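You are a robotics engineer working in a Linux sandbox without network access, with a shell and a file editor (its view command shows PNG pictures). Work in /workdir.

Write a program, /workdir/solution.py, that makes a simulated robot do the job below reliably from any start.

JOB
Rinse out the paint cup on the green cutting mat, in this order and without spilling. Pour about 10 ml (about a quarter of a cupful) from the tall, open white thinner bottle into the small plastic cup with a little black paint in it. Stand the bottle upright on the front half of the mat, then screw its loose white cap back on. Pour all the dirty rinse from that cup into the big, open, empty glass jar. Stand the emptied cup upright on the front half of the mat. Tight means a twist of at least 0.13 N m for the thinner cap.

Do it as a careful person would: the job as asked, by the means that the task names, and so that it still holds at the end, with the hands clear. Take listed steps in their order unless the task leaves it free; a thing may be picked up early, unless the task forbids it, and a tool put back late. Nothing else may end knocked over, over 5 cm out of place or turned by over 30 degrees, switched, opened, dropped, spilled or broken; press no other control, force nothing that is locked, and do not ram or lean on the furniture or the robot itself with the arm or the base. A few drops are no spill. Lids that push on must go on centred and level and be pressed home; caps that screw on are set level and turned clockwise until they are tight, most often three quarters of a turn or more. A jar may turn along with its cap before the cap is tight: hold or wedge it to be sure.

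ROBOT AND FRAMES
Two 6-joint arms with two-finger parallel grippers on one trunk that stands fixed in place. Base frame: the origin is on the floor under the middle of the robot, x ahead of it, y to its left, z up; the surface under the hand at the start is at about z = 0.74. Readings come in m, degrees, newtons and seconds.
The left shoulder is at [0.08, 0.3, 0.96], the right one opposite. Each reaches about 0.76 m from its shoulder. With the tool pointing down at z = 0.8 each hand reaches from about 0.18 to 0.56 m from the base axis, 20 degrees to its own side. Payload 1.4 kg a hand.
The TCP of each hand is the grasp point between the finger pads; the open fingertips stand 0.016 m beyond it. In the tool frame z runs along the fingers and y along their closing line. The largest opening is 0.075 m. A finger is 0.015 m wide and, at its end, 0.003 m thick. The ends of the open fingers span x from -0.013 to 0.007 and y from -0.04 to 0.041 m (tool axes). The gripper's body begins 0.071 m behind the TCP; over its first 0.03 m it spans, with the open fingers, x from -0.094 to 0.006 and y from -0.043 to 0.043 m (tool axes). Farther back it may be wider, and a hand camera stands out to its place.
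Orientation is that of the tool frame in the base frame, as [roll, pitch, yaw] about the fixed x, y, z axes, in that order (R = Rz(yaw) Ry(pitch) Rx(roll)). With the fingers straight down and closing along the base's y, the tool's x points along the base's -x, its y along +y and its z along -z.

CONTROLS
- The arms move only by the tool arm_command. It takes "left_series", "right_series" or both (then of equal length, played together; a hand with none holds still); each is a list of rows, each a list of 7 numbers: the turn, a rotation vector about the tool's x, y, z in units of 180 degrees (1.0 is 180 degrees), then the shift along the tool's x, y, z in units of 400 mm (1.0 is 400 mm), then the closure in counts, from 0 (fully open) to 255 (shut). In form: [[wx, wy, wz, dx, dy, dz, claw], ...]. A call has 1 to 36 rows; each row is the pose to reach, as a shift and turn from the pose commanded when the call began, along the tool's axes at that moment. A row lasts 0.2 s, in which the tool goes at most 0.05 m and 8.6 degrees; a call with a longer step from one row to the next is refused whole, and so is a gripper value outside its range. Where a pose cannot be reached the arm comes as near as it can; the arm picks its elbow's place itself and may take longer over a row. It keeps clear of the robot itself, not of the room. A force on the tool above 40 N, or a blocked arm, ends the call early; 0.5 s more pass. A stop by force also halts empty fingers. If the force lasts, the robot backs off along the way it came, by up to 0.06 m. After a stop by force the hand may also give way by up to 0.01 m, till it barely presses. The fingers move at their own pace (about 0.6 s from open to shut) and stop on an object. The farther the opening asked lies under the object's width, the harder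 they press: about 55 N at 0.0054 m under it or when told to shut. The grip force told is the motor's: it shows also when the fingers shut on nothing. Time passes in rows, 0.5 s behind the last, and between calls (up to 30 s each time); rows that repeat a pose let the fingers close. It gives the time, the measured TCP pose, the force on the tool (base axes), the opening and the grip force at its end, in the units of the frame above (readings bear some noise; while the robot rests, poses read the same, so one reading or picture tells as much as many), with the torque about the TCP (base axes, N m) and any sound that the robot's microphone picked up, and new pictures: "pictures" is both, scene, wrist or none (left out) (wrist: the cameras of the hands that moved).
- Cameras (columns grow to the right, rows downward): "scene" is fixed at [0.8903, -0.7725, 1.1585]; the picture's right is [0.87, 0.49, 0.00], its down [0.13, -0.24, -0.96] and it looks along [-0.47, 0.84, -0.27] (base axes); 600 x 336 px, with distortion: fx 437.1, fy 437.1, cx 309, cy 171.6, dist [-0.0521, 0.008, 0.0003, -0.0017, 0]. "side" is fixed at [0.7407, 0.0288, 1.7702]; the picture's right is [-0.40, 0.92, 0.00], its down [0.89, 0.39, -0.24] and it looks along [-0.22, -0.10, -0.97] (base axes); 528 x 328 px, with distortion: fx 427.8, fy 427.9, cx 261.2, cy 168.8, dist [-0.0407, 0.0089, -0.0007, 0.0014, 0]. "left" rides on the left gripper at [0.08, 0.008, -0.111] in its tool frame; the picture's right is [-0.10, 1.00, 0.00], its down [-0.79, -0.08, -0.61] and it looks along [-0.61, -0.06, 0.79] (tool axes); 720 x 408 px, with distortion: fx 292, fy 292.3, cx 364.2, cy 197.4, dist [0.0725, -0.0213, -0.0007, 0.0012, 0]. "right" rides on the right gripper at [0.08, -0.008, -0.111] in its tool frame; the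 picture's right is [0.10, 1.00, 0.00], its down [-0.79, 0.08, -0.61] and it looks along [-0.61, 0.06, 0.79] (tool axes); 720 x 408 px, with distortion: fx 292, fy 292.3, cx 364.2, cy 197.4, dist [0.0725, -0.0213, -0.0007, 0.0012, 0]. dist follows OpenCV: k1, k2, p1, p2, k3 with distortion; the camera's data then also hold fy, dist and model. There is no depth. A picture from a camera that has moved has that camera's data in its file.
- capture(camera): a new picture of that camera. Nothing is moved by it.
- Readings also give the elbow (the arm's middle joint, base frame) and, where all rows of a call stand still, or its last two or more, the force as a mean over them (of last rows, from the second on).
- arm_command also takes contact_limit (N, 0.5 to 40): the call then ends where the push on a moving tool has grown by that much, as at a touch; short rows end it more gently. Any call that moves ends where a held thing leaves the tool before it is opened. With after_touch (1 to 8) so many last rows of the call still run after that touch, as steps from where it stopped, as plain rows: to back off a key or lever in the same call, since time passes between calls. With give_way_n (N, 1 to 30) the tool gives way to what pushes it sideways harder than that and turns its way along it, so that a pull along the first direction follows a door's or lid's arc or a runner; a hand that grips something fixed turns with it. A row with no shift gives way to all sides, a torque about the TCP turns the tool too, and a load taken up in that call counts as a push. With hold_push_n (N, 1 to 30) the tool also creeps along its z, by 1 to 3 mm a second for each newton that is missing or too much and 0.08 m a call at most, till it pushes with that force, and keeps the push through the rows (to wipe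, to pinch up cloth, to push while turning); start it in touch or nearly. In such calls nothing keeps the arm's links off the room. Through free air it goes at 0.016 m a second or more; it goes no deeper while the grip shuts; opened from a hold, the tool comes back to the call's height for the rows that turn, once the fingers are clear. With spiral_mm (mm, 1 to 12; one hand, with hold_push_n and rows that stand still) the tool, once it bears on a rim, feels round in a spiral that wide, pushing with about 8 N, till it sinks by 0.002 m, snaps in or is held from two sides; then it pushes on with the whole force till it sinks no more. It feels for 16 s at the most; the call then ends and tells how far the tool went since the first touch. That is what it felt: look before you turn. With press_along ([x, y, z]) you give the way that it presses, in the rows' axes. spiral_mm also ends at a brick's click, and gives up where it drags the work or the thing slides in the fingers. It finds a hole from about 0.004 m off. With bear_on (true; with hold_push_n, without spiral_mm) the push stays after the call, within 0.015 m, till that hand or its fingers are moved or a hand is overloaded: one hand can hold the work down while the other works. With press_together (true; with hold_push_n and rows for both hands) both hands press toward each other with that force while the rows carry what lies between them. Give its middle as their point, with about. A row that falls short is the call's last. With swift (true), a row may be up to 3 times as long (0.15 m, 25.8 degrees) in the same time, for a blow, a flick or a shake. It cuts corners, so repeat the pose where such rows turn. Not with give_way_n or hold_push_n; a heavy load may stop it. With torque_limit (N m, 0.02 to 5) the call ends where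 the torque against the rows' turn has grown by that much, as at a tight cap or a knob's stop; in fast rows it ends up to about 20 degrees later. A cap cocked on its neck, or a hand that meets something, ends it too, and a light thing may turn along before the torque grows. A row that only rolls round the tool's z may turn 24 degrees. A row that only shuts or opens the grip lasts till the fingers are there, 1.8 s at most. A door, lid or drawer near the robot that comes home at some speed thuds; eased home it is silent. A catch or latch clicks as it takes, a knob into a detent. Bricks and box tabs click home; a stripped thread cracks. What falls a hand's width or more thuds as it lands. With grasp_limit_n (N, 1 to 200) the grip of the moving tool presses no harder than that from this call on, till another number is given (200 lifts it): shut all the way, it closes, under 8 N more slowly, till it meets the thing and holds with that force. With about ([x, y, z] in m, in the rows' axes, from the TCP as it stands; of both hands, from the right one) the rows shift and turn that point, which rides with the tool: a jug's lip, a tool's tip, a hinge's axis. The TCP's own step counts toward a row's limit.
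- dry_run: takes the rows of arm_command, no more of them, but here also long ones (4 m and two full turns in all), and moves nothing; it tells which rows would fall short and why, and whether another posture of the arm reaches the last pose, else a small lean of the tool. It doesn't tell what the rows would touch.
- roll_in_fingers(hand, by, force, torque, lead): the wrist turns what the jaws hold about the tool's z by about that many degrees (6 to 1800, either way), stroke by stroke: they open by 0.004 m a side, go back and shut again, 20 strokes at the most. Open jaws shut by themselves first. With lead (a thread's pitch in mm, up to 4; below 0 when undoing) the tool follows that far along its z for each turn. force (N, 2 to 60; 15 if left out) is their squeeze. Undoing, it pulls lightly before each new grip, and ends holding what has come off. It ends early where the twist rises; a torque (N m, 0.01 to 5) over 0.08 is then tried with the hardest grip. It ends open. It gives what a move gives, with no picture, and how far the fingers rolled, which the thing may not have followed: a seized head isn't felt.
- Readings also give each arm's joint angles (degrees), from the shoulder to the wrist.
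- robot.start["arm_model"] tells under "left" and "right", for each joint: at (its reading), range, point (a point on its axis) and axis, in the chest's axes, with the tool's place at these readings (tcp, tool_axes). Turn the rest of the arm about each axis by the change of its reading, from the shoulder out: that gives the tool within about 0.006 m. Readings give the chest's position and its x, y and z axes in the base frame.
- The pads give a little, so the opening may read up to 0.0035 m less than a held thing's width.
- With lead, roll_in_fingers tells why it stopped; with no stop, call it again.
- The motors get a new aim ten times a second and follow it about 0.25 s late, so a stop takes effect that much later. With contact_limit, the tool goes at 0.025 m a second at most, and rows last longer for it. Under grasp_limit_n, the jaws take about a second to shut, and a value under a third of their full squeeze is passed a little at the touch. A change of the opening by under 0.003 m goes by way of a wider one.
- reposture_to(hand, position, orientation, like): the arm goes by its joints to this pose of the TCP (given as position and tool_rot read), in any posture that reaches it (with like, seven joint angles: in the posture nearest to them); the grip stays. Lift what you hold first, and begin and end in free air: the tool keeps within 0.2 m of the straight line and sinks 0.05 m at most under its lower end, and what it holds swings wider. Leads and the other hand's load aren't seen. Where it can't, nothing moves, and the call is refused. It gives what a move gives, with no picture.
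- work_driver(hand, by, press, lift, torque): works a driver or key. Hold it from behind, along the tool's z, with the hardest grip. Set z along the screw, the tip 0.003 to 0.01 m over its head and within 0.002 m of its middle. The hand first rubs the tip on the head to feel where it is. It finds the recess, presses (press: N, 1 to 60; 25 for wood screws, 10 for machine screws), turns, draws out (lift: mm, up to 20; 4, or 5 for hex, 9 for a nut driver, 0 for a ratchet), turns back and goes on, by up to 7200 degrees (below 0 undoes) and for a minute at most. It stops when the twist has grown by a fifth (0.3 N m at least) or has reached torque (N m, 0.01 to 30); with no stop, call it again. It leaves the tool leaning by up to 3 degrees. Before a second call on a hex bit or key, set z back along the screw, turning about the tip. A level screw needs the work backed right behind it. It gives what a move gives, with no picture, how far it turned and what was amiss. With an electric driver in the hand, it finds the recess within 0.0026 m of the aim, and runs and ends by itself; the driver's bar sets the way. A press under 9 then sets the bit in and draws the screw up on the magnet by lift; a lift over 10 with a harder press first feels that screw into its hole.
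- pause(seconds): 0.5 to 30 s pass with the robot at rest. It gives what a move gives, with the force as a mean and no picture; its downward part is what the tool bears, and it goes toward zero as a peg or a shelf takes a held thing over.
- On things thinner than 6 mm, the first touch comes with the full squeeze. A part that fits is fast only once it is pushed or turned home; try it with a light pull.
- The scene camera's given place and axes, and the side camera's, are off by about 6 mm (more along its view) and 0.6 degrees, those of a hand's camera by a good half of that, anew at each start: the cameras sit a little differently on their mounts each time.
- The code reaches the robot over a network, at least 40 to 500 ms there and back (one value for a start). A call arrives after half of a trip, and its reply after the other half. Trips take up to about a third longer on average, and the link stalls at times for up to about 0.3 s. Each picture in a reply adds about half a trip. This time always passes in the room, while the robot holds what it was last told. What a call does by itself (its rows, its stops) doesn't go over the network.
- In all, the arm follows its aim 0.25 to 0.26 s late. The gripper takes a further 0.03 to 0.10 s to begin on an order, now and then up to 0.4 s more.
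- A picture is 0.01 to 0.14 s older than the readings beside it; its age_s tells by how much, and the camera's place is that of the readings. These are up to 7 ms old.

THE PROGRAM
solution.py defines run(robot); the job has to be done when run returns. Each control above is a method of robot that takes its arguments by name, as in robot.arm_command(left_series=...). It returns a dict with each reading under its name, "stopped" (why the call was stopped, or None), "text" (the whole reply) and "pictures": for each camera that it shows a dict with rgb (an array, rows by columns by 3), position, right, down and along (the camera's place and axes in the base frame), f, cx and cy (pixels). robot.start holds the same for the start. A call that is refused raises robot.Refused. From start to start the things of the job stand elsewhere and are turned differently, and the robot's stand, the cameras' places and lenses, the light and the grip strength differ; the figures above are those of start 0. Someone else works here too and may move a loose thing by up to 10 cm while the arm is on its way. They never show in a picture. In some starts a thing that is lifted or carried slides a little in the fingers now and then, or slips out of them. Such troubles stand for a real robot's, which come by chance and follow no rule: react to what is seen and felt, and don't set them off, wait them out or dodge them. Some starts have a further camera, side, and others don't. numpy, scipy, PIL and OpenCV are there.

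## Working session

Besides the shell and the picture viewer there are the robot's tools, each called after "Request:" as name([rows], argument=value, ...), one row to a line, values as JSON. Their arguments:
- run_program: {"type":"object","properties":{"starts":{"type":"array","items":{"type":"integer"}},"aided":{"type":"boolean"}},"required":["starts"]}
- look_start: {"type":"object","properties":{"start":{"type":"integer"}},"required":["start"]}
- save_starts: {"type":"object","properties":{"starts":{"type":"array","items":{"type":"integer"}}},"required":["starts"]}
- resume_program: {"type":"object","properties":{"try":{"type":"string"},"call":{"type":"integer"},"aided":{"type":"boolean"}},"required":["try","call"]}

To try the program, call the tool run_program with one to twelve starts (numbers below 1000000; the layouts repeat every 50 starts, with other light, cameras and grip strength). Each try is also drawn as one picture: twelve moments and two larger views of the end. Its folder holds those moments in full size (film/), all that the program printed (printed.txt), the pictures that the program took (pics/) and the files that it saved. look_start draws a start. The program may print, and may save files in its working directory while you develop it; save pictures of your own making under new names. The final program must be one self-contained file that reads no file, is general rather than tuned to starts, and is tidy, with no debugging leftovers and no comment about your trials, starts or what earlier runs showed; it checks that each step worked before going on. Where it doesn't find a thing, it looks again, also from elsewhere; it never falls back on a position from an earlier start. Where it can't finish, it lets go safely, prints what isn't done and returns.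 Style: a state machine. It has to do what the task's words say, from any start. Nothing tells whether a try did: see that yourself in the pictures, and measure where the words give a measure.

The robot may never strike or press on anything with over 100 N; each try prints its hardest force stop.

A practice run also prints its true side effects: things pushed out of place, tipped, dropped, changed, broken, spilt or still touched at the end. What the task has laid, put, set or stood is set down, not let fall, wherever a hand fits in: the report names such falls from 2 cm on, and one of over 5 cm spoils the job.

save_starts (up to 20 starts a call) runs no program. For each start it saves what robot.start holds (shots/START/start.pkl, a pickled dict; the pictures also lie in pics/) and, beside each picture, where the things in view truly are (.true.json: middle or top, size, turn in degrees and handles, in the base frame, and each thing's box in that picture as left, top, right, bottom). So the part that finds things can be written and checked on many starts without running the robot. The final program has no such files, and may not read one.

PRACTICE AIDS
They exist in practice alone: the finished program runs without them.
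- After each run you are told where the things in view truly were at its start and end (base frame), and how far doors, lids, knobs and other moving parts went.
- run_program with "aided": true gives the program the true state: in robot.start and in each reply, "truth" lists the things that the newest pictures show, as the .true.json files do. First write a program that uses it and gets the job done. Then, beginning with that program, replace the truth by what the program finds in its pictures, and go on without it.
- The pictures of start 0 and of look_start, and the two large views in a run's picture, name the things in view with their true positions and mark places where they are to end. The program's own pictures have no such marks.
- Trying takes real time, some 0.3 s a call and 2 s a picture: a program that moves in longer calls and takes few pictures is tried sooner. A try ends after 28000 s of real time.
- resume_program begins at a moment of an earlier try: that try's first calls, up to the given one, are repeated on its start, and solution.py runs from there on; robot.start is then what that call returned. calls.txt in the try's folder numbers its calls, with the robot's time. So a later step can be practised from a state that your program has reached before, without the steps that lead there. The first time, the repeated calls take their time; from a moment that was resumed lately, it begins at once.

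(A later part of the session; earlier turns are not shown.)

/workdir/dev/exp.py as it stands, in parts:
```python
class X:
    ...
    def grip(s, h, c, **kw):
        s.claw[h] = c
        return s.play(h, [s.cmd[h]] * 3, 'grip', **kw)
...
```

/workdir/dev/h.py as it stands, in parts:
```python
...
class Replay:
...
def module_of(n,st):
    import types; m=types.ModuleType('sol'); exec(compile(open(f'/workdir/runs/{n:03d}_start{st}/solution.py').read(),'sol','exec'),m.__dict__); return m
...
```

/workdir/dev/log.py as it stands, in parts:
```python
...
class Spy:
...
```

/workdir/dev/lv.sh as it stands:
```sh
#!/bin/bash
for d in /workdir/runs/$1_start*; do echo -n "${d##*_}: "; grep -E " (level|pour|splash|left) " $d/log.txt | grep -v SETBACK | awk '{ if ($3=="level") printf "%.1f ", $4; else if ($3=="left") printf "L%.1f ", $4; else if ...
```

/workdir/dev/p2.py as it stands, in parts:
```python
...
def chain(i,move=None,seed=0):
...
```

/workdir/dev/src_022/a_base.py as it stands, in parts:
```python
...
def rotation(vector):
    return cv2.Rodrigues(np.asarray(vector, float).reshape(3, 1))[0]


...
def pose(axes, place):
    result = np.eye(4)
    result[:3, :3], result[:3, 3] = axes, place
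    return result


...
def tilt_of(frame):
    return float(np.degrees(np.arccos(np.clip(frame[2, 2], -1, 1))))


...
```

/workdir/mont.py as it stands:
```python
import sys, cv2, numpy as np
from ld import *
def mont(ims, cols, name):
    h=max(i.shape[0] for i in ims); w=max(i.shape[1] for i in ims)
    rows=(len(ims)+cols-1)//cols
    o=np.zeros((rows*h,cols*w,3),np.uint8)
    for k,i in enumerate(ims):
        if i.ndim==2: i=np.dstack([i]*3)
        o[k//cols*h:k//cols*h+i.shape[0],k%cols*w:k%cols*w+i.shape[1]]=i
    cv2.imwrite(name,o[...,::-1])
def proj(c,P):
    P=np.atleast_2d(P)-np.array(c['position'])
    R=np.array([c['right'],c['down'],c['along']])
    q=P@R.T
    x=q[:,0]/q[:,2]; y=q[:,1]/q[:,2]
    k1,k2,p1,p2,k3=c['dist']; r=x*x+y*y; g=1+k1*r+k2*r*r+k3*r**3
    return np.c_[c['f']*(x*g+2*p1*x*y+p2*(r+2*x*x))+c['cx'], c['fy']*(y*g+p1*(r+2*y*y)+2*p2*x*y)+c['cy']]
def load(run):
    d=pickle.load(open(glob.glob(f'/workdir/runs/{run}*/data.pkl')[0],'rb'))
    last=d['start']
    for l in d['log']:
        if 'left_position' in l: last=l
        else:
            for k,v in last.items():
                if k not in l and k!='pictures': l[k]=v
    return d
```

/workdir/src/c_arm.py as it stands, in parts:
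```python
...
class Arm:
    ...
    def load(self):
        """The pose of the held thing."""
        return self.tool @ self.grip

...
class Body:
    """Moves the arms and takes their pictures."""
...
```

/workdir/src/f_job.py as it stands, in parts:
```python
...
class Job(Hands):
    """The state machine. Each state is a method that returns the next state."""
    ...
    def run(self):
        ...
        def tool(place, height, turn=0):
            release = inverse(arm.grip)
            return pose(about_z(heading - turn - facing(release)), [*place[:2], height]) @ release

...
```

Request:
run_program(starts=[204,120,213,301,305,309,312,317,324,340])

```text
start 204: the program ran to its end; ended at 506 s after 303 calls; force stops 0; side effects: none; picture: runs/025_start204/film.png
truly, at the start (base frame, m): thinner bottle middle [0.627, -0.011, 0.831], turned -58.0 degrees; paint cup middle [0.52, 0.113, 0.761], turned -80.0 degrees; green cutting mat top [0.54, -0.1, 0.742], turned -90.0 degrees; waste jar middle [0.459, -0.201, 0.788], turned 3.0 degrees; spare airbrush middle [0.516, 0.452, 0.829], turned -68.0 degrees; spare airbrush middle [0.548, -0.418, 0.82], turned 162.0 degrees; spare airbrush holder middle [0.517, 0.438, 0.793], turned -90.0 degrees; pipette middle [0.535, -0.143, 0.746], turned 88.0 degrees; spare airbrush middle [0.595, -0.418, 0.82], turned 162.0 degrees; bottle cap middle [0.622, 0.414, 0.868], turned -90.0 degrees; airbrush cup lid middle [0.464, 0.098, 0.745], turned -90.0 degrees; water bottle middle [0.622, 0.414, 0.807], turned -90.0 degrees; cotton wad middle [0.625, -0.256, 0.75]; spare airbrush middle [0.646, -0.418, 0.82], turned 162.0 degrees; bottle cap middle [0.65, 0.465, 0.908], turned -82.0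 degrees; paint cap middle [0.677, -0.361, 0.788], turned -142.0 degrees
truly, at the end (base frame, m): thinner bottle middle [0.454, 0.0, 0.831], turned -14.0 degrees; paint cup middle [0.521, 0.126, 0.761], turned -71.0 degrees; green cutting mat top [0.54, -0.1, 0.742], turned -90.0 degrees; waste jar middle [0.459, -0.201, 0.788], turned 3.0 degrees; spare airbrush middle [0.516, 0.452, 0.829], turned -68.0 degrees; thinner cap middle [0.454, 0.0, 0.915], turned -7.0 degrees; spare airbrush middle [0.548, -0.418, 0.82], turned 162.0 degrees; spare airbrush holder middle [0.517, 0.438, 0.793], turned -90.0 degrees; bottle cap middle [0.622, 0.414, 0.868], turned -90.0 degrees; spare airbrush middle [0.595, -0.418, 0.82], turned 162.0 degrees; pipette bulb middle [0.533, -0.202, 0.754], slid to -0.0 (shut 0.0, open 0.005); bottle cap middle [0.65, 0.465, 0.908], turned -82.0 degrees; airbrush cup lid middle [0.464, 0.098, 0.745], turned -90.0 degrees; pipette middle [0.535, -0.143, 0.746], turned 88.0 degrees; water bottle middle [0.622, 0.414, 0.807], turned -90.0 degrees; airbrush middle [0.495, -0.608, 0.827], turned -76.0 degrees
truly, parts that move: pipette bulb slides from 0 (shut) to 5 (open) mm: -0 at the start, -0 to -0 on the way, -0 at the end; beige stick's clip lever turns from 0 (shut) to 20 (open) degrees: -0 at the start, -0 to -0 on the way, -0 at the end; red clamp lever turns from 0 (shut) to 40 (open) degrees: -0 at the start, -0 to -0 on the way, -0 at the end; grey clamp lever turns from 0 (shut) to 40 (open) degrees: -0 at the start, -0 to -0 on the way, -0 at the end; grey clamp lever turns from 0 (shut) to 40 (open) degrees: -0 at the start, -0 to -0 on the way, -0 at the end; grey clamp lever turns from 0 (shut) to 40 (open) degrees: -0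 at the start, -0 to -0 on the way, -0 at the end; silver stick's clip lever turns from 0 (shut) to 20 (open) degrees: -0 at the start, -0 to -0 on the way, -0 at the end; grey clamp lever turns from 0 (shut) to 40 (open) degrees: -0 at the start, -0 to -0 on the way, -0 at the end
All steps are done.

start 120: the program ran to its end; ended at 479 s after 290 calls; force stops 0; side effects: none; picture: runs/025_start120/film.png
truly, at the start (base frame, m): thinner bottle middle [0.578, -0.064, 0.831], turned -110.0 degrees; paint cup middle [0.454, 0.1, 0.761], turned 80.0 degrees; green cutting mat top [0.49, -0.15, 0.742], turned -90.0 degrees; waste jar middle [0.398, -0.294, 0.788], turned 131.0 degrees; spare airbrush middle [0.466, 0.402, 0.829], turned -68.0 degrees; spare airbrush holder middle [0.467, 0.388, 0.793], turned -90.0 degrees; pipette bulb middle [0.483, -0.252, 0.754], slid to -0.0 (shut 0.0, open 0.005); pipette middle [0.485, -0.193, 0.746], turned 88.0 degrees; water bottle middle [0.572, 0.364, 0.807], turned -90.0 degrees; spare airbrush middle [0.498, -0.468, 0.82], turned 162.0 degrees; cotton wad middle [0.575, -0.306, 0.75]; bottle cap middle [0.6, 0.415, 0.908], turned -82.0 degrees; spare airbrush middle [0.545, -0.468, 0.82], turned 162.0 degrees; acrylic thinner bottle middle [0.6, 0.415, 0.827], turned -82.0 degrees; thinner cap middle [0.54, -0.14, 0.75], turned -90.0 degrees; spare airbrush middle [0.596, -0.468, 0.82], turned 162.0 degrees
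truly, at the end (base frame, m): thinner bottle middle [0.405, -0.082, 0.831], turned -111.0 degrees; paint cup middle [0.537, -0.225, 0.761], turned 19.0 degrees; green cutting mat top [0.49, -0.15, 0.742], turned -90.0 degrees; waste jar middle [0.398, -0.294, 0.788], turned 131.0 degrees; thinner cap middle [0.405, -0.082, 0.915], turned -46.0 degrees; spare airbrush middle [0.466, 0.402, 0.829], turned -68.0 degrees; bottle cap middle [0.572, 0.364, 0.868], turned -90.0 degrees; spare airbrush holder middle [0.467, 0.388, 0.793], turned -90.0 degrees; bottle cap middle [0.6, 0.415, 0.908], turned -82.0 degrees; spare airbrush middle [0.498, -0.468, 0.82], turned 162.0 degrees; pipette middle [0.485, -0.193, 0.746], turned 88.0 degrees; spare airbrush middle [0.545, -0.468, 0.82], turned 162.0 degrees; water bottle middle [0.572, 0.364, 0.807], turned -90.0 degrees; acrylic thinner bottle middle [0.6, 0.415, 0.827], turned -82.0 degrees; cotton wad middle [0.575, -0.307, 0.75]; spare airbrush middle [0.596, -0.468, 0.82], turned 162.0 degrees
truly, parts that move: pipette bulb slides from 0 (shut) to 5 (open) mm: -0 at the start, -0 to -0 on the way, -0 at the end; beige stick's clip lever turns from 0 (shut) to 20 (open) degrees: -0 at the start, -0 to -0 on the way, -0 at the end; red clamp lever turns from 0 (shut) to 40 (open) degrees: -0 at the start, -0 to -0 on the way, -0 at the end; grey clamp lever turns from 0 (shut) to 40 (open) degrees: -0 at the start, -0 to -0 on the way, -0 at the end; grey clamp lever turns from 0 (shut) to 40 (open) degrees: -0 at the start, -0 to -0 on the way, -0 at the end; silver stick's clip lever turns from 0 (shut) to 20 (open) degrees: -0 at the start, -0 to -0 on the way, -0 at the end; grey clamp lever turns from 0 (shut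) to 40 (open) degrees: -0 at the start, -0 to -0 on the way, -0 at the end; grey clamp lever turns from 0 (shut) to 40 (open) degrees: -0 at the start, -0 to -0 on the way, -0 at the end
All steps are done.

start 213: the program ran to its end; ended at 484 s after 301 calls; force stops 0; side effects: none; picture: runs/025_start213/film.png
truly, at the start (base frame, m): thinner bottle middle [0.577, -0.017, 0.831], turned -16.0 degrees; paint cup middle [0.467, 0.097, 0.761], turned 6.0 degrees; green cutting mat top [0.49, -0.1, 0.742], turned -90.0 degrees; waste jar middle [0.403, -0.224, 0.788], turned -50.0 degrees; spare airbrush middle [0.498, -0.418, 0.82], turned 162.0 degrees; spare airbrush middle [0.466, 0.452, 0.829], turned -68.0 degrees; spare airbrush middle [0.545, -0.418, 0.82], turned 162.0 degrees; spare airbrush holder middle [0.467, 0.438, 0.793], turned -90.0 degrees; bottle cap middle [0.572, 0.414, 0.868], turned -90.0 degrees; pipette middle [0.485, -0.143, 0.746], turned 88.0 degrees; water bottle middle [0.572, 0.414, 0.807], turned -90.0 degrees; cotton wad middle [0.575, -0.256, 0.75]; spare airbrush middle [0.596, -0.418, 0.82], turned 162.0 degrees; airbrush cup lid middle [0.414, 0.098, 0.745], turned -90.0 degrees; paint cap middle [0.627, -0.361, 0.788], turned -142.0 degrees; bottle cap middle [0.6, 0.465, 0.908], turned -82.0 degrees
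truly, at the end (base frame, m): thinner bottle middle [0.406, -0.06, 0.831], turned 12.0 degrees; paint cup middle [0.551, -0.149, 0.761], turned 51.0 degrees; green cutting mat top [0.49, -0.1, 0.742], turned -90.0 degrees; waste jar middle [0.403, -0.224, 0.788], turned -50.0 degrees; thinner cap middle [0.406, -0.06, 0.915], turned -6.0 degrees; spare airbrush middle [0.466, 0.452, 0.829], turned -68.0 degrees; spare airbrush middle [0.498, -0.418, 0.82], turned 162.0 degrees; bottle cap middle [0.572, 0.414, 0.868], turned -90.0 degrees; spare airbrush middle [0.545, -0.418, 0.82], turned 162.0 degrees; spare airbrush holder middle [0.467, 0.438, 0.793], turned -90.0 degrees; pipette bulb middle [0.483, -0.202, 0.754], slid to -0.0 (shut 0.0, open 0.005); bottle cap middle [0.6, 0.465, 0.908], turned -82.0 degrees; pipette middle [0.485, -0.143, 0.746], turned 88.0 degrees; spare airbrush middle [0.596, -0.418, 0.82], turned 162.0 degrees; water bottle middle [0.572, 0.414, 0.807], turned -90.0 degrees; airbrush middle [0.445, -0.608, 0.827], turned -76.0 degrees
truly, parts that move: beige stick's clip lever turns from 0 (shut) to 20 (open) degrees: -0 at the start, -0 to -0 on the way, -0 at the end; pipette bulb slides from 0 (shut) to 5 (open) mm: -0 at the start, -0 to -0 on the way, -0 at the end; red clamp lever turns from 0 (shut) to 40 (open) degrees: -0 at the start, -0 to -0 on the way, -0 at the end; grey clamp lever turns from 0 (shut) to 40 (open) degrees: -0 at the start, -0 to -0 on the way, -0 at the end; grey clamp lever turns from 0 (shut) to 40 (open) degrees: -0 at the start, -0 to -0 on the way, -0 at the end; grey clamp lever turns from 0 (shut) to 40 (open) degrees: -0 at the start, -0 to -0 on the way, -0 at the end; silver stick's clip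 lever turns from 0 (shut) to 20 (open) degrees: -0 at the start, -0 to -0 on the way, -0 at the end; grey clamp lever turns from 0 (shut) to 40 (open) degrees: -0 at the start, -0 to -0 on the way, -0 at the end
All steps are done.

start 301: the program ran to its end; ended at 479 s after 298 calls; force stops 0; side effects: none; picture: runs/025_start301/film.png
truly, at the start (base frame, m): thinner bottle middle [0.659, -0.004, 0.831], turned 104.0 degrees; paint cup middle [0.52, 0.081, 0.761], turned -19.0 degrees; green cutting mat top [0.54, -0.1, 0.742], turned -90.0 degrees; waste jar middle [0.46, -0.202, 0.788], turned 94.0 degrees; spare airbrush middle [0.516, 0.452, 0.829], turned -68.0 degrees; spare airbrush middle [0.548, -0.418, 0.82], turned 162.0 degrees; spare airbrush holder middle [0.517, 0.438, 0.793], turned -90.0 degrees; pipette middle [0.535, -0.143, 0.746], turned 88.0 degrees; spare airbrush middle [0.595, -0.418, 0.82], turned 162.0 degrees; bottle cap middle [0.622, 0.414, 0.868], turned -90.0 degrees; airbrush cup lid middle [0.464, 0.098, 0.745], turned -90.0 degrees; water bottle middle [0.622, 0.414, 0.807], turned -90.0 degrees; cotton wad middle [0.625, -0.256, 0.75]; spare airbrush middle [0.646, -0.418, 0.82], turned 162.0 degrees; bottle cap middle [0.65, 0.465, 0.908], turned -82.0 degrees; paint cap middle [0.677, -0.361, 0.788], turned -142.0 degrees
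truly, at the end (base frame, m): thinner bottle middle [0.457, -0.027, 0.831], turned 123.0 degrees; paint cup middle [0.523, 0.096, 0.761], turned -7.0 degrees; green cutting mat top [0.54, -0.1, 0.742], turned -90.0 degrees; waste jar middle [0.46, -0.202, 0.788], turned 95.0 degrees; spare airbrush middle [0.516, 0.452, 0.829], turned -68.0 degrees; thinner cap middle [0.457, -0.027, 0.915], turned -23.0 degrees; spare airbrush middle [0.548, -0.418, 0.82], turned 162.0 degrees; spare airbrush holder middle [0.517, 0.438, 0.793], turned -90.0 degrees; bottle cap middle [0.622, 0.414, 0.868], turned -90.0 degrees; spare airbrush middle [0.595, -0.418, 0.82], turned 162.0 degrees; bottle cap middle [0.65, 0.465, 0.908], turned -82.0 degrees; airbrush cup lid middle [0.464, 0.098, 0.745], turned -90.0 degrees; pipette middle [0.535, -0.143, 0.746], turned 88.0 degrees; airbrush middle [0.495, -0.608, 0.827], turned -76.0 degrees; water bottle middle [0.622, 0.414, 0.807], turned -90.0 degrees; spare airbrush middle [0.646, -0.418, 0.82], turned 162.0 degrees
truly, parts that move: pipette bulb slides from 0 (shut) to 5 (open) mm: -0 at the start, -0 to -0 on the way, -0 at the end; red clamp lever turns from 0 (shut) to 40 (open) degrees: -0 at the start, -0 to -0 on the way, -0 at the end; grey clamp lever turns from 0 (shut) to 40 (open) degrees: -0 at the start, -0 to -0 on the way, -0 at the end; grey clamp lever turns from 0 (shut) to 40 (open) degrees: -0 at the start, -0 to -0 on the way, -0 at the end; grey clamp lever turns from 0 (shut) to 40 (open) degrees: -0 at the start, -0 to -0 on the way, -0 at the end; silver stick's clip lever turns from 0 (shut) to 20 (open) degrees: -0 at the start, -0 to -0 on the way, -0 at the end; beige stick's clip lever turns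 from 0 (shut) to 20 (open) degrees: -0 at the start, -0 to -0 on the way, -0 at the end; grey clamp lever turns from 0 (shut) to 40 (open) degrees: -0 at the start, -0 to -0 on the way, -0 at the end
All steps are done.

start 305: the program ran to its end; ended at 461 s after 293 calls; force stops 0; side effects: none; picture: runs/025_start305/film.png
truly, at the start (base frame, m): thinner bottle middle [0.65, -0.066, 0.831], turned -114.0 degrees; paint cup middle [0.523, 0.063, 0.761], turned 178.0 degrees; green cutting mat top [0.54, -0.15, 0.742], turned -90.0 degrees; waste jar middle [0.462, -0.211, 0.788], turned 91.0 degrees; spare airbrush middle [0.516, 0.402, 0.829], turned -68.0 degrees; spare airbrush holder middle [0.517, 0.388, 0.793], turned -90.0 degrees; pipette bulb middle [0.533, -0.252, 0.754], slid to -0.0 (shut 0.0, open 0.005); pipette middle [0.535, -0.193, 0.746], turned 88.0 degrees; bottle cap middle [0.622, 0.364, 0.868], turned -90.0 degrees; spare airbrush middle [0.548, -0.468, 0.82], turned 162.0 degrees; water bottle middle [0.622, 0.364, 0.807], turned -90.0 degrees; cotton wad middle [0.625, -0.306, 0.75]; spare airbrush middle [0.595, -0.468, 0.82], turned 162.0 degrees; bottle cap middle [0.65, 0.415, 0.908], turned -82.0 degrees; thinner cap middle [0.59, -0.14, 0.75], turned -90.0 degrees; acrylic thinner bottle middle [0.65, 0.415, 0.827], turned -82.0 degrees
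truly, at the end (base frame, m): thinner bottle middle [0.461, -0.048, 0.831], turned -134.0 degrees; paint cup middle [0.452, -0.303, 0.761], turned -124.0 degrees; green cutting mat top [0.54, -0.15, 0.742], turned -90.0 degrees; waste jar middle [0.462, -0.211, 0.788], turned 91.0 degrees; spare airbrush middle [0.516, 0.402, 0.829], turned -68.0 degrees; thinner cap middle [0.461, -0.048, 0.915], turned -11.0 degrees; spare airbrush holder middle [0.517, 0.388, 0.793], turned -90.0 degrees; bottle cap middle [0.622, 0.364, 0.868], turned -90.0 degrees; spare airbrush middle [0.548, -0.468, 0.82], turned 162.0 degrees; pipette bulb middle [0.533, -0.252, 0.754], slid to -0.0 (shut 0.0, open 0.005); bottle cap middle [0.65, 0.415, 0.908], turned -82.0 degrees; pipette middle [0.535, -0.193, 0.746], turned 88.0 degrees; spare airbrush middle [0.595, -0.468, 0.82], turned 162.0 degrees; water bottle middle [0.622, 0.364, 0.807], turned -90.0 degrees; acrylic thinner bottle middle [0.65, 0.415, 0.827], turned -82.0 degrees; airbrush cup lid middle [0.464, 0.048, 0.745], turned -90.0 degrees
truly, parts that move: pipette bulb slides from 0 (shut) to 5 (open) mm: -0 at the start, -0 to -0 on the way, -0 at the end; beige stick's clip lever turns from 0 (shut) to 20 (open) degrees: -0 at the start, -0 to -0 on the way, -0 at the end; red clamp lever turns from 0 (shut) to 40 (open) degrees: -0 at the start, -0 to -0 on the way, -0 at the end; grey clamp lever turns from 0 (shut) to 40 (open) degrees: -0 at the start, -0 to -0 on the way, -0 at the end; silver stick's clip lever turns from 0 (shut) to 20 (open) degrees: -0 at the start, -0 to -0 on the way, -0 at the end; grey clamp lever turns from 0 (shut) to 40 (open) degrees: -0 at the start, -0 to -0 on the way, -0 at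 the end; grey clamp lever turns from 0 (shut) to 40 (open) degrees: -0 at the start, -0 to -0 on the way, -0 at the end; grey clamp lever turns from 0 (shut) to 40 (open) degrees: -0 at the start, -0 to -0 on the way, -0 at the end
All steps are done.

start 309: the program ran to its end; ended at 515 s after 314 calls; force stops 0; side effects: none; picture: runs/025_start309/film.png
truly, at the start (base frame, m): thinner bottle middle [0.635, -0.005, 0.831], turned 121.0 degrees; paint cup middle [0.524, 0.118, 0.761], turned -59.0 degrees; green cutting mat top [0.54, -0.1, 0.742], turned -90.0 degrees; waste jar middle [0.45, -0.139, 0.788], turned 135.0 degrees; spare airbrush middle [0.548, -0.418, 0.82], turned 162.0 degrees; spare airbrush middle [0.516, 0.452, 0.829], turned -68.0 degrees; spare airbrush holder middle [0.517, 0.438, 0.793], turned -90.0 degrees; pipette middle [0.535, -0.143, 0.746], turned 88.0 degrees; spare airbrush middle [0.595, -0.418, 0.82], turned 162.0 degrees; bottle cap middle [0.622, 0.414, 0.868], turned -90.0 degrees; airbrush cup lid middle [0.464, 0.098, 0.745], turned -90.0 degrees; water bottle middle [0.622, 0.414, 0.807], turned -90.0 degrees; cotton wad middle [0.625, -0.256, 0.75]; spare airbrush middle [0.646, -0.418, 0.82], turned 162.0 degrees; paint cap middle [0.677, -0.361, 0.788], turned -142.0 degrees; bottle cap middle [0.65, 0.465, 0.908], turned -82.0 degrees
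truly, at the end (base frame, m): thinner bottle middle [0.459, -0.255, 0.831], turned 173.0 degrees; paint cup middle [0.451, 0.021, 0.761], turned -124.0 degrees; green cutting mat top [0.54, -0.1, 0.742], turned -90.0 degrees; waste jar middle [0.471, -0.082, 0.788], turned 135.0 degrees; thinner cap middle [0.459, -0.255, 0.915], turned 19.0 degrees; spare airbrush middle [0.516, 0.452, 0.829], turned -68.0 degrees; spare airbrush middle [0.548, -0.418, 0.82], turned 162.0 degrees; spare airbrush holder middle [0.517, 0.438, 0.793], turned -90.0 degrees; bottle cap middle [0.622, 0.414, 0.868], turned -90.0 degrees; spare airbrush middle [0.595, -0.418, 0.82], turned 162.0 degrees; bottle cap middle [0.65, 0.465, 0.908], turned -82.0 degrees; airbrush cup lid middle [0.464, 0.098, 0.745], turned -90.0 degrees; pipette middle [0.535, -0.143, 0.746], turned 88.0 degrees; airbrush middle [0.495, -0.608, 0.827], turned -76.0 degrees; water bottle middle [0.622, 0.414, 0.807], turned -90.0 degrees; spare airbrush middle [0.646, -0.418, 0.82], turned 162.0 degrees
truly, parts that move: pipette bulb slides from 0 (shut) to 5 (open) mm: -0 at the start, -0 to -0 on the way, -0 at the end; beige stick's clip lever turns from 0 (shut) to 20 (open) degrees: -0 at the start, -0 to -0 on the way, -0 at the end; red clamp lever turns from 0 (shut) to 40 (open) degrees: -0 at the start, -0 to -0 on the way, -0 at the end; grey clamp lever turns from 0 (shut) to 40 (open) degrees: -0 at the start, -0 to -0 on the way, -0 at the end; grey clamp lever turns from 0 (shut) to 40 (open) degrees: -0 at the start, -0 to -0 on the way, -0 at the end; grey clamp lever turns from 0 (shut) to 40 (open) degrees: -0 at the start, -0 to -0 on the way, -0 at the end; silver stick's clip lever turns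 from 0 (shut) to 20 (open) degrees: -0 at the start, -0 to -0 on the way, -0 at the end; grey clamp lever turns from 0 (shut) to 40 (open) degrees: -0 at the start, -0 to -0 on the way, -0 at the end
empty_cup: the jar is no longer where it stood
All steps are done.

start 312: the program ran to its end; ended at 658 s after 316 calls; force stops 0; side effects: none; picture: runs/025_start312/film.png
truly, at the start (base frame, m): thinner bottle middle [0.652, -0.07, 0.831], turned -41.0 degrees; paint cup middle [0.528, 0.018, 0.761], turned 80.0 degrees; green cutting mat top [0.54, -0.15, 0.742], turned -90.0 degrees; waste jar middle [0.468, -0.199, 0.788], turned -4.0 degrees; spare airbrush middle [0.516, 0.402, 0.829], turned -68.0 degrees; spare airbrush holder middle [0.517, 0.388, 0.793], turned -90.0 degrees; pipette bulb middle [0.533, -0.252, 0.754], slid to -0.0 (shut 0.0, open 0.005); pipette middle [0.535, -0.193, 0.746], turned 88.0 degrees; bottle cap middle [0.622, 0.364, 0.868], turned -90.0 degrees; spare airbrush middle [0.548, -0.468, 0.82], turned 162.0 degrees; water bottle middle [0.622, 0.364, 0.807], turned -90.0 degrees; cotton wad middle [0.625, -0.306, 0.75]; spare airbrush middle [0.595, -0.468, 0.82], turned 162.0 degrees; bottle cap middle [0.65, 0.415, 0.908], turned -82.0 degrees; thinner cap middle [0.59, -0.14, 0.75], turned -90.0 degrees; acrylic thinner bottle middle [0.65, 0.415, 0.827], turned -82.0 degrees
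truly, at the end (base frame, m): thinner bottle middle [0.455, -0.32, 0.831], turned -24.0 degrees; paint cup middle [0.444, -0.03, 0.761], turned -15.0 degrees; green cutting mat top [0.54, -0.15, 0.742], turned -90.0 degrees; waste jar middle [0.468, -0.199, 0.788], turned -4.0 degrees; thinner cap middle [0.455, -0.32, 0.915], turned 7.0 degrees; spare airbrush middle [0.516, 0.402, 0.829], turned -68.0 degrees; spare airbrush holder middle [0.517, 0.388, 0.793], turned -90.0 degrees; spare airbrush middle [0.548, -0.468, 0.82], turned 162.0 degrees; bottle cap middle [0.622, 0.364, 0.868], turned -90.0 degrees; pipette middle [0.535, -0.193, 0.746], turned 88.0 degrees; bottle cap middle [0.65, 0.415, 0.908], turned -82.0 degrees; spare airbrush middle [0.595, -0.468, 0.82], turned 162.0 degrees; water bottle middle [0.622, 0.364, 0.807], turned -90.0 degrees; cotton wad middle [0.625, -0.307, 0.75]; acrylic thinner bottle middle [0.65, 0.415, 0.827], turned -82.0 degrees; spare airbrush middle [0.646, -0.468, 0.82], turned 162.0 degrees
truly, parts that move: pipette bulb slides from 0 (shut) to 5 (open) mm: -0 at the start, -0 to -0 on the way, -0 at the end; beige stick's clip lever turns from 0 (shut) to 20 (open) degrees: -0 at the start, -0 to -0 on the way, -0 at the end; red clamp lever turns from 0 (shut) to 40 (open) degrees: -0 at the start, -0 to -0 on the way, -0 at the end; grey clamp lever turns from 0 (shut) to 40 (open) degrees: -0 at the start, -0 to -0 on the way, -0 at the end; grey clamp lever turns from 0 (shut) to 40 (open) degrees: -0 at the start, -0 to -0 on the way, -0 at the end; grey clamp lever turns from 0 (shut) to 40 (open) degrees: -0 at the start, -0 to -0 on the way, -0 at the end; silver stick's clip lever turns from 0 (shut) to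 20 (open) degrees: -0 at the start, -0 to -0 on the way, -0 at the end; grey clamp lever turns from 0 (shut) to 40 (open) degrees: -0 at the start, -0 to -0 on the way, -0 at the end
inspect: the cup is no longer where it stood
All steps are done.

start 317: the program ran to its end; ended at 545 s after 295 calls; force stops 0; side effects: none; picture: runs/025_start317/film.png
truly, at the start (base frame, m): thinner bottle middle [0.582, -0.023, 0.831], turned -80.0 degrees; paint cup middle [0.474, 0.103, 0.761], turned -110.0 degrees; green cutting mat top [0.49, -0.1, 0.742], turned -90.0 degrees; waste jar middle [0.397, -0.142, 0.788], turned 104.0 degrees; spare airbrush middle [0.498, -0.418, 0.82], turned 162.0 degrees; spare airbrush middle [0.466, 0.452, 0.829], turned -68.0 degrees; spare airbrush holder middle [0.467, 0.438, 0.793], turned -90.0 degrees; spare airbrush middle [0.545, -0.418, 0.82], turned 162.0 degrees; bottle cap middle [0.572, 0.414, 0.868], turned -90.0 degrees; pipette middle [0.485, -0.143, 0.746], turned 88.0 degrees; water bottle middle [0.572, 0.414, 0.807], turned -90.0 degrees; cotton wad middle [0.575, -0.256, 0.75]; spare airbrush middle [0.596, -0.418, 0.82], turned 162.0 degrees; airbrush cup lid middle [0.414, 0.098, 0.745], turned -90.0 degrees; paint cap middle [0.627, -0.361, 0.788], turned -142.0 degrees; bottle cap middle [0.6, 0.465, 0.908], turned -82.0 degrees
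truly, at the end (base frame, m): thinner bottle middle [0.437, -0.287, 0.831], turned -34.0 degrees; paint cup middle [0.4, -0.026, 0.761], turned -152.0 degrees; green cutting mat top [0.49, -0.1, 0.742], turned -90.0 degrees; waste jar middle [0.397, -0.142, 0.788], turned 104.0 degrees; thinner cap middle [0.437, -0.287, 0.915], turned -60.0 degrees; spare airbrush middle [0.466, 0.452, 0.829], turned -68.0 degrees; spare airbrush middle [0.498, -0.418, 0.82], turned 162.0 degrees; bottle cap middle [0.572, 0.414, 0.868], turned -90.0 degrees; spare airbrush holder middle [0.467, 0.438, 0.793], turned -90.0 degrees; spare airbrush middle [0.545, -0.418, 0.82], turned 162.0 degrees; bottle cap middle [0.6, 0.465, 0.908], turned -82.0 degrees; pipette bulb middle [0.483, -0.202, 0.754], slid to -0.0 (shut 0.0, open 0.005); water bottle middle [0.572, 0.414, 0.807], turned -90.0 degrees; pipette middle [0.485, -0.143, 0.746], turned 88.0 degrees; airbrush cup lid middle [0.414, 0.098, 0.745], turned -90.0 degrees; spare airbrush middle [0.596, -0.418, 0.82], turned 162.0 degrees
truly, parts that move: pipette bulb slides from 0 (shut) to 5 (open) mm: -0 at the start, -0 to -0 on the way, -0 at the end; red clamp lever turns from 0 (shut) to 40 (open) degrees: -0 at the start, -0 to -0 on the way, -0 at the end; grey clamp lever turns from 0 (shut) to 40 (open) degrees: -0 at the start, -0 to -0 on the way, -0 at the end; grey clamp lever turns from 0 (shut) to 40 (open) degrees: -0 at the start, -0 to -0 on the way, -0 at the end; grey clamp lever turns from 0 (shut) to 40 (open) degrees: -0 at the start, -0 to -0 on the way, -0 at the end; beige stick's clip lever turns from 0 (shut) to 20 (open) degrees: -0 at the start, -0 to -0 on the way, -0 at the end; silver stick's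 clip lever turns from 0 (shut) to 20 (open) degrees: -0 at the start, -0 to -0 on the way, -0 at the end; grey clamp lever turns from 0 (shut) to 40 (open) degrees: -0 at the start, -0 to -0 on the way, -0 at the end
All steps are done.

start 324: the program ran to its end; ended at 513 s after 294 calls; force stops 0; side effects: none; picture: runs/025_start324/film.png
truly, at the start (base frame, m): thinner bottle middle [0.603, 0.029, 0.831], turned -96.0 degrees; paint cup middle [0.478, 0.197, 0.761], turned -87.0 degrees; green cutting mat top [0.49, -0.05, 0.742], turned -90.0 degrees; waste jar middle [0.395, -0.111, 0.788], turned -50.0 degrees; spare airbrush middle [0.498, -0.368, 0.82], turned 162.0 degrees; spare airbrush middle [0.545, -0.368, 0.82], turned 162.0 degrees; airbrush cup lid middle [0.414, 0.148, 0.745], turned -90.0 degrees; pipette bulb middle [0.483, -0.152, 0.754], slid to -0.0 (shut 0.0, open 0.005); spare airbrush middle [0.596, -0.368, 0.82], turned 162.0 degrees; spare airbrush middle [0.466, 0.502, 0.829], turned -68.0 degrees; bottle cap middle [0.572, 0.464, 0.868], turned -90.0 degrees; cotton wad middle [0.575, -0.206, 0.75]; spare airbrush holder middle [0.467, 0.488, 0.793], turned -90.0 degrees; pipette middle [0.485, -0.093, 0.746], turned 88.0 degrees; paint cap middle [0.627, -0.311, 0.788], turned -142.0 degrees; water bottle middle [0.572, 0.464, 0.807], turned -90.0 degrees
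truly, at the end (base frame, m): thinner bottle middle [0.45, -0.248, 0.831], turned -179.0 degrees; paint cup middle [0.399, -0.003, 0.761], turned -154.0 degrees; green cutting mat top [0.49, -0.05, 0.742], turned -90.0 degrees; waste jar middle [0.395, -0.111, 0.788], turned -50.0 degrees; thinner cap middle [0.45, -0.248, 0.915], turned -50.0 degrees; spare airbrush middle [0.498, -0.368, 0.82], turned 162.0 degrees; spare airbrush middle [0.466, 0.502, 0.829], turned -68.0 degrees; spare airbrush middle [0.545, -0.368, 0.82], turned 162.0 degrees; bottle cap middle [0.572, 0.464, 0.868], turned -90.0 degrees; airbrush middle [0.445, -0.558, 0.827], turned -76.0 degrees; airbrush cup lid middle [0.414, 0.148, 0.745], turned -90.0 degrees; spare airbrush holder middle [0.467, 0.488, 0.793], turned -90.0 degrees; spare airbrush middle [0.596, -0.368, 0.82], turned 162.0 degrees; bottle cap middle [0.6, 0.515, 0.908], turned -82.0 degrees; airbrush holder middle [0.423, -0.546, 0.791], turned -90.0 degrees; water bottle middle [0.572, 0.464, 0.807], turned -90.0 degrees
truly, parts that move: pipette bulb slides from 0 (shut) to 5 (open) mm: -0 at the start, -0 to -0 on the way, -0 at the end; red clamp lever turns from 0 (shut) to 40 (open) degrees: -0 at the start, -0 to -0 on the way, -0 at the end; grey clamp lever turns from 0 (shut) to 40 (open) degrees: -0 at the start, -0 to -0 on the way, -0 at the end; grey clamp lever turns from 0 (shut) to 40 (open) degrees: -0 at the start, -0 to -0 on the way, -0 at the end; silver stick's clip lever turns from 0 (shut) to 20 (open) degrees: -0 at the start, -0 to -0 on the way, -0 at the end; beige stick's clip lever turns from 0 (shut) to 20 (open) degrees: -0 at the start, -0 to -0 on the way, -0 at the end; grey clamp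 lever turns from 0 (shut) to 40 (open) degrees: -0 at the start, -0 to -0 on the way, -0 at the end; grey clamp lever turns from 0 (shut) to 40 (open) degrees: -0 at the start, -0 to -0 on the way, -0 at the end
All steps are done.

start 340: the program ran to its end; ended at 522 s after 297 calls; force stops 0; side effects: none; picture: runs/025_start340/film.png
truly, at the start (base frame, m): thinner bottle middle [0.644, 0.04, 0.831], turned -18.0 degrees; paint cup middle [0.522, 0.17, 0.761], turned 1.0 degrees; green cutting mat top [0.54, -0.05, 0.742], turned -90.0 degrees; waste jar middle [0.45, -0.108, 0.788], turned -12.0 degrees; spare airbrush middle [0.548, -0.368, 0.82], turned 162.0 degrees; airbrush cup lid middle [0.464, 0.148, 0.745], turned -90.0 degrees; spare airbrush middle [0.595, -0.368, 0.82], turned 162.0 degrees; spare airbrush middle [0.516, 0.502, 0.829], turned -68.0 degrees; spare airbrush holder middle [0.517, 0.488, 0.793], turned -90.0 degrees; spare airbrush middle [0.646, -0.368, 0.82], turned 162.0 degrees; pipette middle [0.535, -0.093, 0.746], turned 88.0 degrees; airbrush trigger middle [0.499, -0.557, 0.846], slid to -0.0 (shut 0.0, open 0.004); airbrush middle [0.495, -0.558, 0.827], turned -76.0 degrees; bottle cap middle [0.622, 0.464, 0.868], turned -90.0 degrees; airbrush holder middle [0.473, -0.546, 0.791], turned -90.0 degrees; cotton wad middle [0.625, -0.206, 0.75]
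truly, at the end (base frame, m): thinner bottle middle [0.471, -0.25, 0.831], turned -117.0 degrees; paint cup middle [0.449, -0.004, 0.761], turned -67.0 degrees; green cutting mat top [0.54, -0.05, 0.742], turned -90.0 degrees; waste jar middle [0.45, -0.108, 0.788], turned -12.0 degrees; thinner cap middle [0.471, -0.25, 0.915], turned 6.0 degrees; spare airbrush middle [0.548, -0.368, 0.82], turned 162.0 degrees; spare airbrush middle [0.516, 0.502, 0.829], turned -68.0 degrees; spare airbrush middle [0.595, -0.368, 0.82], turned 162.0 degrees; airbrush middle [0.495, -0.558, 0.827], turned -76.0 degrees; airbrush cup lid middle [0.464, 0.148, 0.745], turned -90.0 degrees; bottle cap middle [0.622, 0.464, 0.868], turned -90.0 degrees; spare airbrush holder middle [0.517, 0.488, 0.793], turned -90.0 degrees; airbrush holder middle [0.473, -0.546, 0.791], turned -90.0 degrees; spare airbrush middle [0.646, -0.368, 0.82], turned 162.0 degrees; bottle cap middle [0.65, 0.515, 0.908], turned -82.0 degrees; pipette middle [0.535, -0.093, 0.746], turned 88.0 degrees
truly, parts that move: airbrush trigger slides from 0 (shut) to 4 (open) mm: -0 at the start, -0 to -0 on the way, -0 at the end; pipette bulb slides from 0 (shut) to 5 (open) mm: -0 at the start, -0 to -0 on the way, -0 at the end; beige stick's clip lever turns from 0 (shut) to 20 (open) degrees: -0 at the start, -0 to -0 on the way, -0 at the end; red clamp lever turns from 0 (shut) to 40 (open) degrees: -0 at the start, -0 to -0 on the way, -0 at the end; grey clamp lever turns from 0 (shut) to 40 (open) degrees: -0 at the start, -0 to -0 on the way, -0 at the end; grey clamp lever turns from 0 (shut) to 40 (open) degrees: -0 at the start, -0 to -0 on the way, -0 at the end; silver stick's clip lever turns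 from 0 (shut) to 20 (open) degrees: -0 at the start, -0 to -0 on the way, -0 at the end; grey clamp lever turns from 0 (shut) to 40 (open) degrees: -0 at the start, -0 to -0 on the way, -0 at the end
All steps are done.
```

```bash
cd /workdir/dev; ./lv.sh 025; grep -B8 -A12 SETBACK ../runs/025_start312/log.txt | cut -c1-170; grep -B6 -A8 SETBACK ../runs/025_start309/log.txt | cut -c1-170
```

```text
start120: L3.8 |h-97 s60 p18 r15| 3.6 [83.5]3.8 [84.0]3.5 [84.5]3.7 [85.0]4.0 [85.3]4.1 [85.7]6.4 [85.7]7.1 [85.9]8.1 [86.0]8.5 [86.2]10.2 [86.3]12.8 [86.3]14.1 L14.1 L14.2 L0.0 
start204: L3.5 |h-122 s59 p20 r15| 3.4 [83.5]3.6 [83.9]3.5 [84.4]3.2 [84.9]3.9 [85.1]5.0 [85.2]5.8 [85.4]7.2 [85.5]8.0 [85.6]8.6 [85.8]9.1 [85.9]11.4 [86.0]12.9 L13.0 L13.0 L0.0 
start213: L3.7 |h-126 s60 p18 r8| 4.0 [83.5]4.1 [83.8]4.0 [84.3]4.0 [84.8]4.0 [85.3]4.9 [85.4]6.5 [85.5]8.0 |h-126 s60 p22 r17| 8.0 [84.9]8.1 [85.1]9.5 [85.2]10.3 [85.4]10.5 [85.6]11.3 [85.7]13.4 L12.5 L12.5 L0.0 
start301: L3.5 |h-135 s60 p18 r13| 2.9 [83.5]3.1 [84.0]3.3 [84.5]4.4 [84.7]3.0 [85.1]4.3 [85.3]5.3 [85.5]6.8 [85.5]9.0 [85.6]10.3 [85.7]10.8 [85.9]12.6 [85.9]14.0 L14.0 L13.8 L0.0 
start305: L3.6 |h-127 s60 p18 r15| 3.7 [83.5]3.6 [84.0]3.5 [84.5]2.9 [85.0]4.0 [85.2]4.2 [85.6]5.0 [85.7]5.2 [85.9]8.0 [86.0]10.3 [86.1]11.5 [86.2]12.8 [86.2]16.4 L16.4 L16.4 L0.0 
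start309: L3.8 |h-121 s60 p18 r8| 3.6 [83.5]3.5 [84.0]3.4 [84.5]3.6 [85.0]3.6 [85.5]4.1 [85.7]6.1 [85.8]8.6 [85.9]9.2 [86.0]10.2 [86.2]12.5 [86.2]15.4 L15.3 L15.4 L0.0 
start312: L3.7 |h-141 s60 p18 r14| 3.2 [83.5]3.2 [84.0]3.1 [84.5]4.3 [84.7]4.0 [85.2]4.4 [85.5]5.0 [85.6]5.9 [85.8]8.4 [85.8]11.2 [85.9]12.4 [86.0]14.0 L13.8 L13.9 L0.0 
start317: L3.9 |h-125 s60 p18 r11| 3.9 [83.5]3.8 [84.0]3.9 [84.5]2.9 [85.0]4.5 [85.2]6.2 [85.3]6.9 [85.4]7.5 [85.6]8.2 [85.7]9.4 [85.8]10.2 [86.0]12.4 [86.0]12.9 [86.2]14.5 L14.3 L14.3 L0.0 
start324: L4.2 |h140 s-60 p19 r14| 4.3 [83.5]4.0 [84.0]4.0 [84.5]2.7 [85.0]4.6 [85.2]5.0 [85.5]6.5 [85.6]9.1 [85.7]10.9 [85.8]13.3 [85.8]13.3 |h140 s-60 p22 r21| 13.1 [85.3]13.7 L13.5 L13.5 L0.0 
start340: L3.6 |h136 s-45 p12 r0| 4.0 [83.5]4.0 [84.0]3.9 [84.5]3.6 [85.0]4.0 [85.2]3.5 [85.7]3.8 [86.1]5.5 [86.2]7.8 [86.2]9.3 [86.3]11.1 [86.4]14.4 L14.4 L14.3 L0.0 
153 c271 site cup [452.0 -87.0]
154 c274 grip cup 0.78 40.70 [-0.12 0.11 0.00 -0.12 -0.05 0.10] [0.78 0.78 0.78]
155 c276 down [-0.8 -0.7 8.9] 0.15 [0.2 0.3 2.6]
156 c278 down [-0.6 -0.5 -1.0] 0.29 [-2.8 -1.5 2.3]
157 c280 down [1.0 0.7 -0.9] 0.23 [-1.1 -1.1 2.9]
158 c284 confirm cup True 0.85 [-2.1 -1.8 -0.5]
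159 c286 STATE inspect 157.00
160 c289 vanished cup
161 c289 SETBACK the cup is no longer where it stood
162 c289 STATE recover 157.43
163 c291 STATE survey 158.75
164 c309 things spare cup [524.1 -52.2] jar [465.6 -196.8] bottle [452.7 -317.9] cup [441.5 -27.1]
165 c309 STATE inspect 169.70
166 c312 confirm cup True 0.92 [0.22 -0.05 -0.05]
167 c314 left 0.00
153 c256 grasped cup 41.20
154 c259 grip cup 0.68 41.00 [-0.8 0.1 1.3 0.4 -0.1 -0.3] [0.68 0.68 0.68]
155 c260 STATE empty_cup 86.63
156 c263 grip cup 0.59 41.00 [-0.06 -0.30 0.16 0.30 0.16 -0.25] [0.59 0.59 0.59]
157 c264 confirm jar True 0.11 [3.0 3.3 0.1]
158 c265 second jar True 0.23
159 c265 SETBACK the jar is no longer where it stood
160 c265 STATE recover 87.47
161 c265 STATE survey 87.47
162 c274 things spare cup [525.1 -3.7] bottle [457.5 -254.5] jar [470.1 -80.8]
163 c274 STATE empty_cup 93.77
164 c277 grip cup 0.59 41.00 [-1.7 0.5 1.8 -0.3 -0.7 0.2] [0.59 0.60 0.60]
165 c278 confirm jar True 0.81 [-0.3 -1.0 -0.1]
166 c281 grip cup 0.73 41.00 [1.0 -0.3 -1.0 0.3 0.4 -0.2] [0.73 0.74 0.73]
167 c284 grip cup 0.78 41.00 [0.01 0.15 -0.37 -0.21 0.08 0.18] [0.78 0.78 0.78]
```

```bash
cd /workdir/dev; cat > r3.py <<'EOF'
from h import *
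import sys
def trace(n,s):
    m=module_of(n,s); r=Replay(n,s); out=[]; m.print=lambda *a:None
    def note(*a,**k):
        if a[0]=='level' and out and 'level' not in out[-1]: out[-1]['level']=a[1]
        if a[0]=='STATE' and a[1]=='stand_bottle': raise EOFError
    m.note=note; j=m.Job(m.Spy(r)); sp=j.splash; send=j.body.send
    def splash(arm,tilt,*a):
        out.append(dict(tilt=tilt,grip=arm.grip.copy(),terms=arm.terms.copy(),side=arm.side,command=arm.command.copy(),reading=arm.reading.copy(),call=r.k)); sp(arm,tilt,*a)
        out[-1]['rows']=r.calls[r.k-1][1][arm.side+'_series']; out[-1]['dt']=r.calls[r.k-1][2]['time']
    j.splash=splash
    try: j.run()
    except EOFError: pass
    return out
if __name__=='__main__':
    n=int(sys.argv[1])
    for s in sys.argv[2:]: pickle.dump(trace(n,int(s)),open(f'/workdir/runs/{n:03d}_start{s}/splashes.pkl','wb'))
EOF
python3 r3.py 25 120 204 213 301 305 & python3 r3.py 25 309 312 317 324 340; wait
cat > r4.py <<'EOF'
from h import *
import sys
n=int(sys.argv[1])
for s in map(int,sys.argv[2:]):
    O=pickle.load(open(f'/workdir/runs/{n:03d}_start{s}/splashes.pkl','rb')); b=Body(Replay(n,s)); a=getattr(b,O[0]['side']); print(s); last=O[0]['level']
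    for o in O:
        R=np.array(o['rows']); k=len(R)//2-2; T0=a.chain(o['command'][None],True)[0][0]
        step=pose(rotation(R[k,:3]*np.pi),R[k,3:6]*0.4)
        a.terms=O[0]['terms']; a.reading=o['reading']; a.slack=np.zeros(6)
        rest=tilt_of(a.tool@O[0]['grip']); peak=tilt_of(a.tool@step@O[0]['grip']); g=tilt_of(a.tool@step@o['grip'])-peak
        if o['tilt']>84.6: print('   nominal %.2f fixed-model peak %.2f (diff %.2f, grip part %.2f) rest %.2f rows %d gain %.1f level %.1f'%(o['tilt'],peak,peak-o['tilt'],-g,rest,len(R),o['level']-last,o['level']))
        last=o['level']
EOF
python3 r4.py 25 120 305 309 340 204
```

```text
120
   nominal 84.97 fixed-model peak 86.18 (diff 1.21, grip part 0.08) rest 64.17 rows 23 gain 0.2 level 4.0
   nominal 85.31 fixed-model peak 86.77 (diff 1.46, grip part 0.10) rest 64.46 rows 23 gain 0.2 level 4.1
   nominal 85.65 fixed-model peak 86.79 (diff 1.14, grip part 0.10) rest 64.07 rows 25 gain 2.2 level 6.4
   nominal 85.73 fixed-model peak 87.20 (diff 1.48, grip part 0.12) rest 64.46 rows 25 gain 0.7 level 7.1
   nominal 85.87 fixed-model peak 87.38 (diff 1.51, grip part 0.12) rest 64.54 rows 25 gain 1.1 level 8.1
   nominal 85.99 fixed-model peak 87.41 (diff 1.42, grip part 0.14) rest 64.35 rows 25 gain 0.4 level 8.5
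   nominal 86.17 fixed-model peak 87.50 (diff 1.33, grip part 0.16) rest 64.30 rows 25 gain 1.7 level 10.2
   nominal 86.26 fixed-model peak 87.71 (diff 1.45, grip part 0.20) rest 64.34 rows 25 gain 2.6 level 12.8
   nominal 86.28 fixed-model peak 87.73 (diff 1.45, grip part 0.16) rest 64.50 rows 25 gain 1.3 level 14.1
305
   nominal 84.97 fixed-model peak 85.48 (diff 0.51, grip part -0.10) rest 64.10 rows 23 gain 1.0 level 4.0
   nominal 85.25 fixed-model peak 86.13 (diff 0.88, grip part -0.11) rest 64.47 rows 23 gain 0.2 level 4.2
   nominal 85.56 fixed-model peak 86.46 (diff 0.89, grip part -0.09) rest 64.44 rows 25 gain 0.8 level 5.0
   nominal 85.70 fixed-model peak 86.29 (diff 0.59, grip part -0.10) rest 64.14 rows 25 gain 0.2 level 5.2
   nominal 85.91 fixed-model peak 87.38 (diff 1.47, grip part 0.60) rest 64.28 rows 25 gain 2.7 level 7.9
   nominal 85.98 fixed-model peak 87.51 (diff 1.53, grip part 0.77) rest 64.85 rows 25 gain 2.4 level 10.3
   nominal 86.06 fixed-model peak 87.75 (diff 1.69, grip part 0.79) rest 65.23 rows 25 gain 1.2 level 11.5
   nominal 86.17 fixed-model peak 87.75 (diff 1.58, grip part 0.78) rest 65.08 rows 25 gain 1.3 level 12.8
   nominal 86.20 fixed-model peak 88.03 (diff 1.84, grip part 0.75) rest 65.36 rows 25 gain 3.6 level 16.4
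309
   nominal 84.97 fixed-model peak 84.98 (diff 0.01, grip part 0.07) rest 64.09 rows 23 gain -0.1 level 3.6
   nominal 85.46 fixed-model peak 85.77 (diff 0.31, grip part 0.17) rest 64.37 rows 25 gain 0.6 level 4.1
   nominal 85.74 fixed-model peak 85.95 (diff 0.20, grip part 0.20) rest 64.36 rows 25 gain 2.0 level 6.1
   nominal 85.83 fixed-model peak 86.13 (diff 0.30, grip part 0.22) rest 64.48 rows 25 gain 2.4 level 8.6
   nominal 85.90 fixed-model peak 86.16 (diff 0.26, grip part 0.28) rest 64.39 rows 25 gain 0.6 level 9.2
   nominal 86.05 fixed-model peak 86.10 (diff 0.06, grip part 0.25) rest 64.31 rows 25 gain 1.0 level 10.2
   nominal 86.17 fixed-model peak 86.59 (diff 0.42, grip part 0.35) rest 64.50 rows 25 gain 2.3 level 12.5
   nominal 86.23 fixed-model peak 87.65 (diff 1.42, grip part 1.34) rest 64.66 rows 25 gain 2.9 level 15.4
340
   nominal 84.97 fixed-model peak 86.24 (diff 1.27, grip part -0.05) rest 64.55 rows 23 gain 0.5 level 4.1
   nominal 85.23 fixed-model peak 86.35 (diff 1.12, grip part -0.05) rest 64.40 rows 23 gain -0.6 level 3.5
   nominal 85.72 fixed-model peak 86.83 (diff 1.10, grip part -0.02) rest 64.35 rows 25 gain 0.3 level 3.8
   nominal 86.06 fixed-model peak 87.30 (diff 1.24, grip part -0.01) rest 64.56 rows 25 gain 1.6 level 5.4
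   nominal 86.15 fixed-model peak 87.30 (diff 1.14, grip part 0.08) rest 64.35 rows 25 gain 2.3 level 7.8
   nominal 86.23 fixed-model peak 87.37 (diff 1.14, grip part 0.12) rest 64.35 rows 25 gain 1.5 level 9.3
   nominal 86.33 fixed-model peak 87.45 (diff 1.12, grip part 0.17) rest 64.38 rows 25 gain 1.8 level 11.1
   nominal 86.42 fixed-model peak 87.74 (diff 1.32, grip part 0.15) rest 64.57 rows 25 gain 3.3 level 14.4
204
   nominal 84.86 fixed-model peak 85.13 (diff 0.26, grip part 0.13) rest 64.57 rows 23 gain 0.6 level 3.9
   nominal 85.12 fixed-model peak 85.36 (diff 0.23, grip part 0.16) rest 64.47 rows 23 gain 1.1 level 5.0
   nominal 85.24 fixed-model peak 85.58 (diff 0.34, grip part 0.09) rest 64.71 rows 23 gain 0.8 level 5.8
   nominal 85.38 fixed-model peak 85.60 (diff 0.22, grip part 0.16) rest 64.42 rows 25 gain 1.5 level 7.2
   nominal 85.48 fixed-model peak 85.71 (diff 0.24, grip part 0.07) rest 64.65 rows 23 gain 0.7 level 7.9
   nominal 85.62 fixed-model peak 85.64 (diff 0.02, grip part 0.04) rest 64.33 rows 25 gain 0.6 level 8.6
   nominal 85.77 fixed-model peak 85.78 (diff 0.01, grip part 0.09) rest 64.32 rows 25 gain 0.5 level 9.1
   nominal 85.92 fixed-model peak 86.26 (diff 0.34, grip part 0.14) rest 64.55 rows 25 gain 2.3 level 11.4
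   nominal 86.00 fixed-model peak 86.37 (diff 0.37, grip part 0.10) rest 64.74 rows 25 gain 1.5 level 12.9
```

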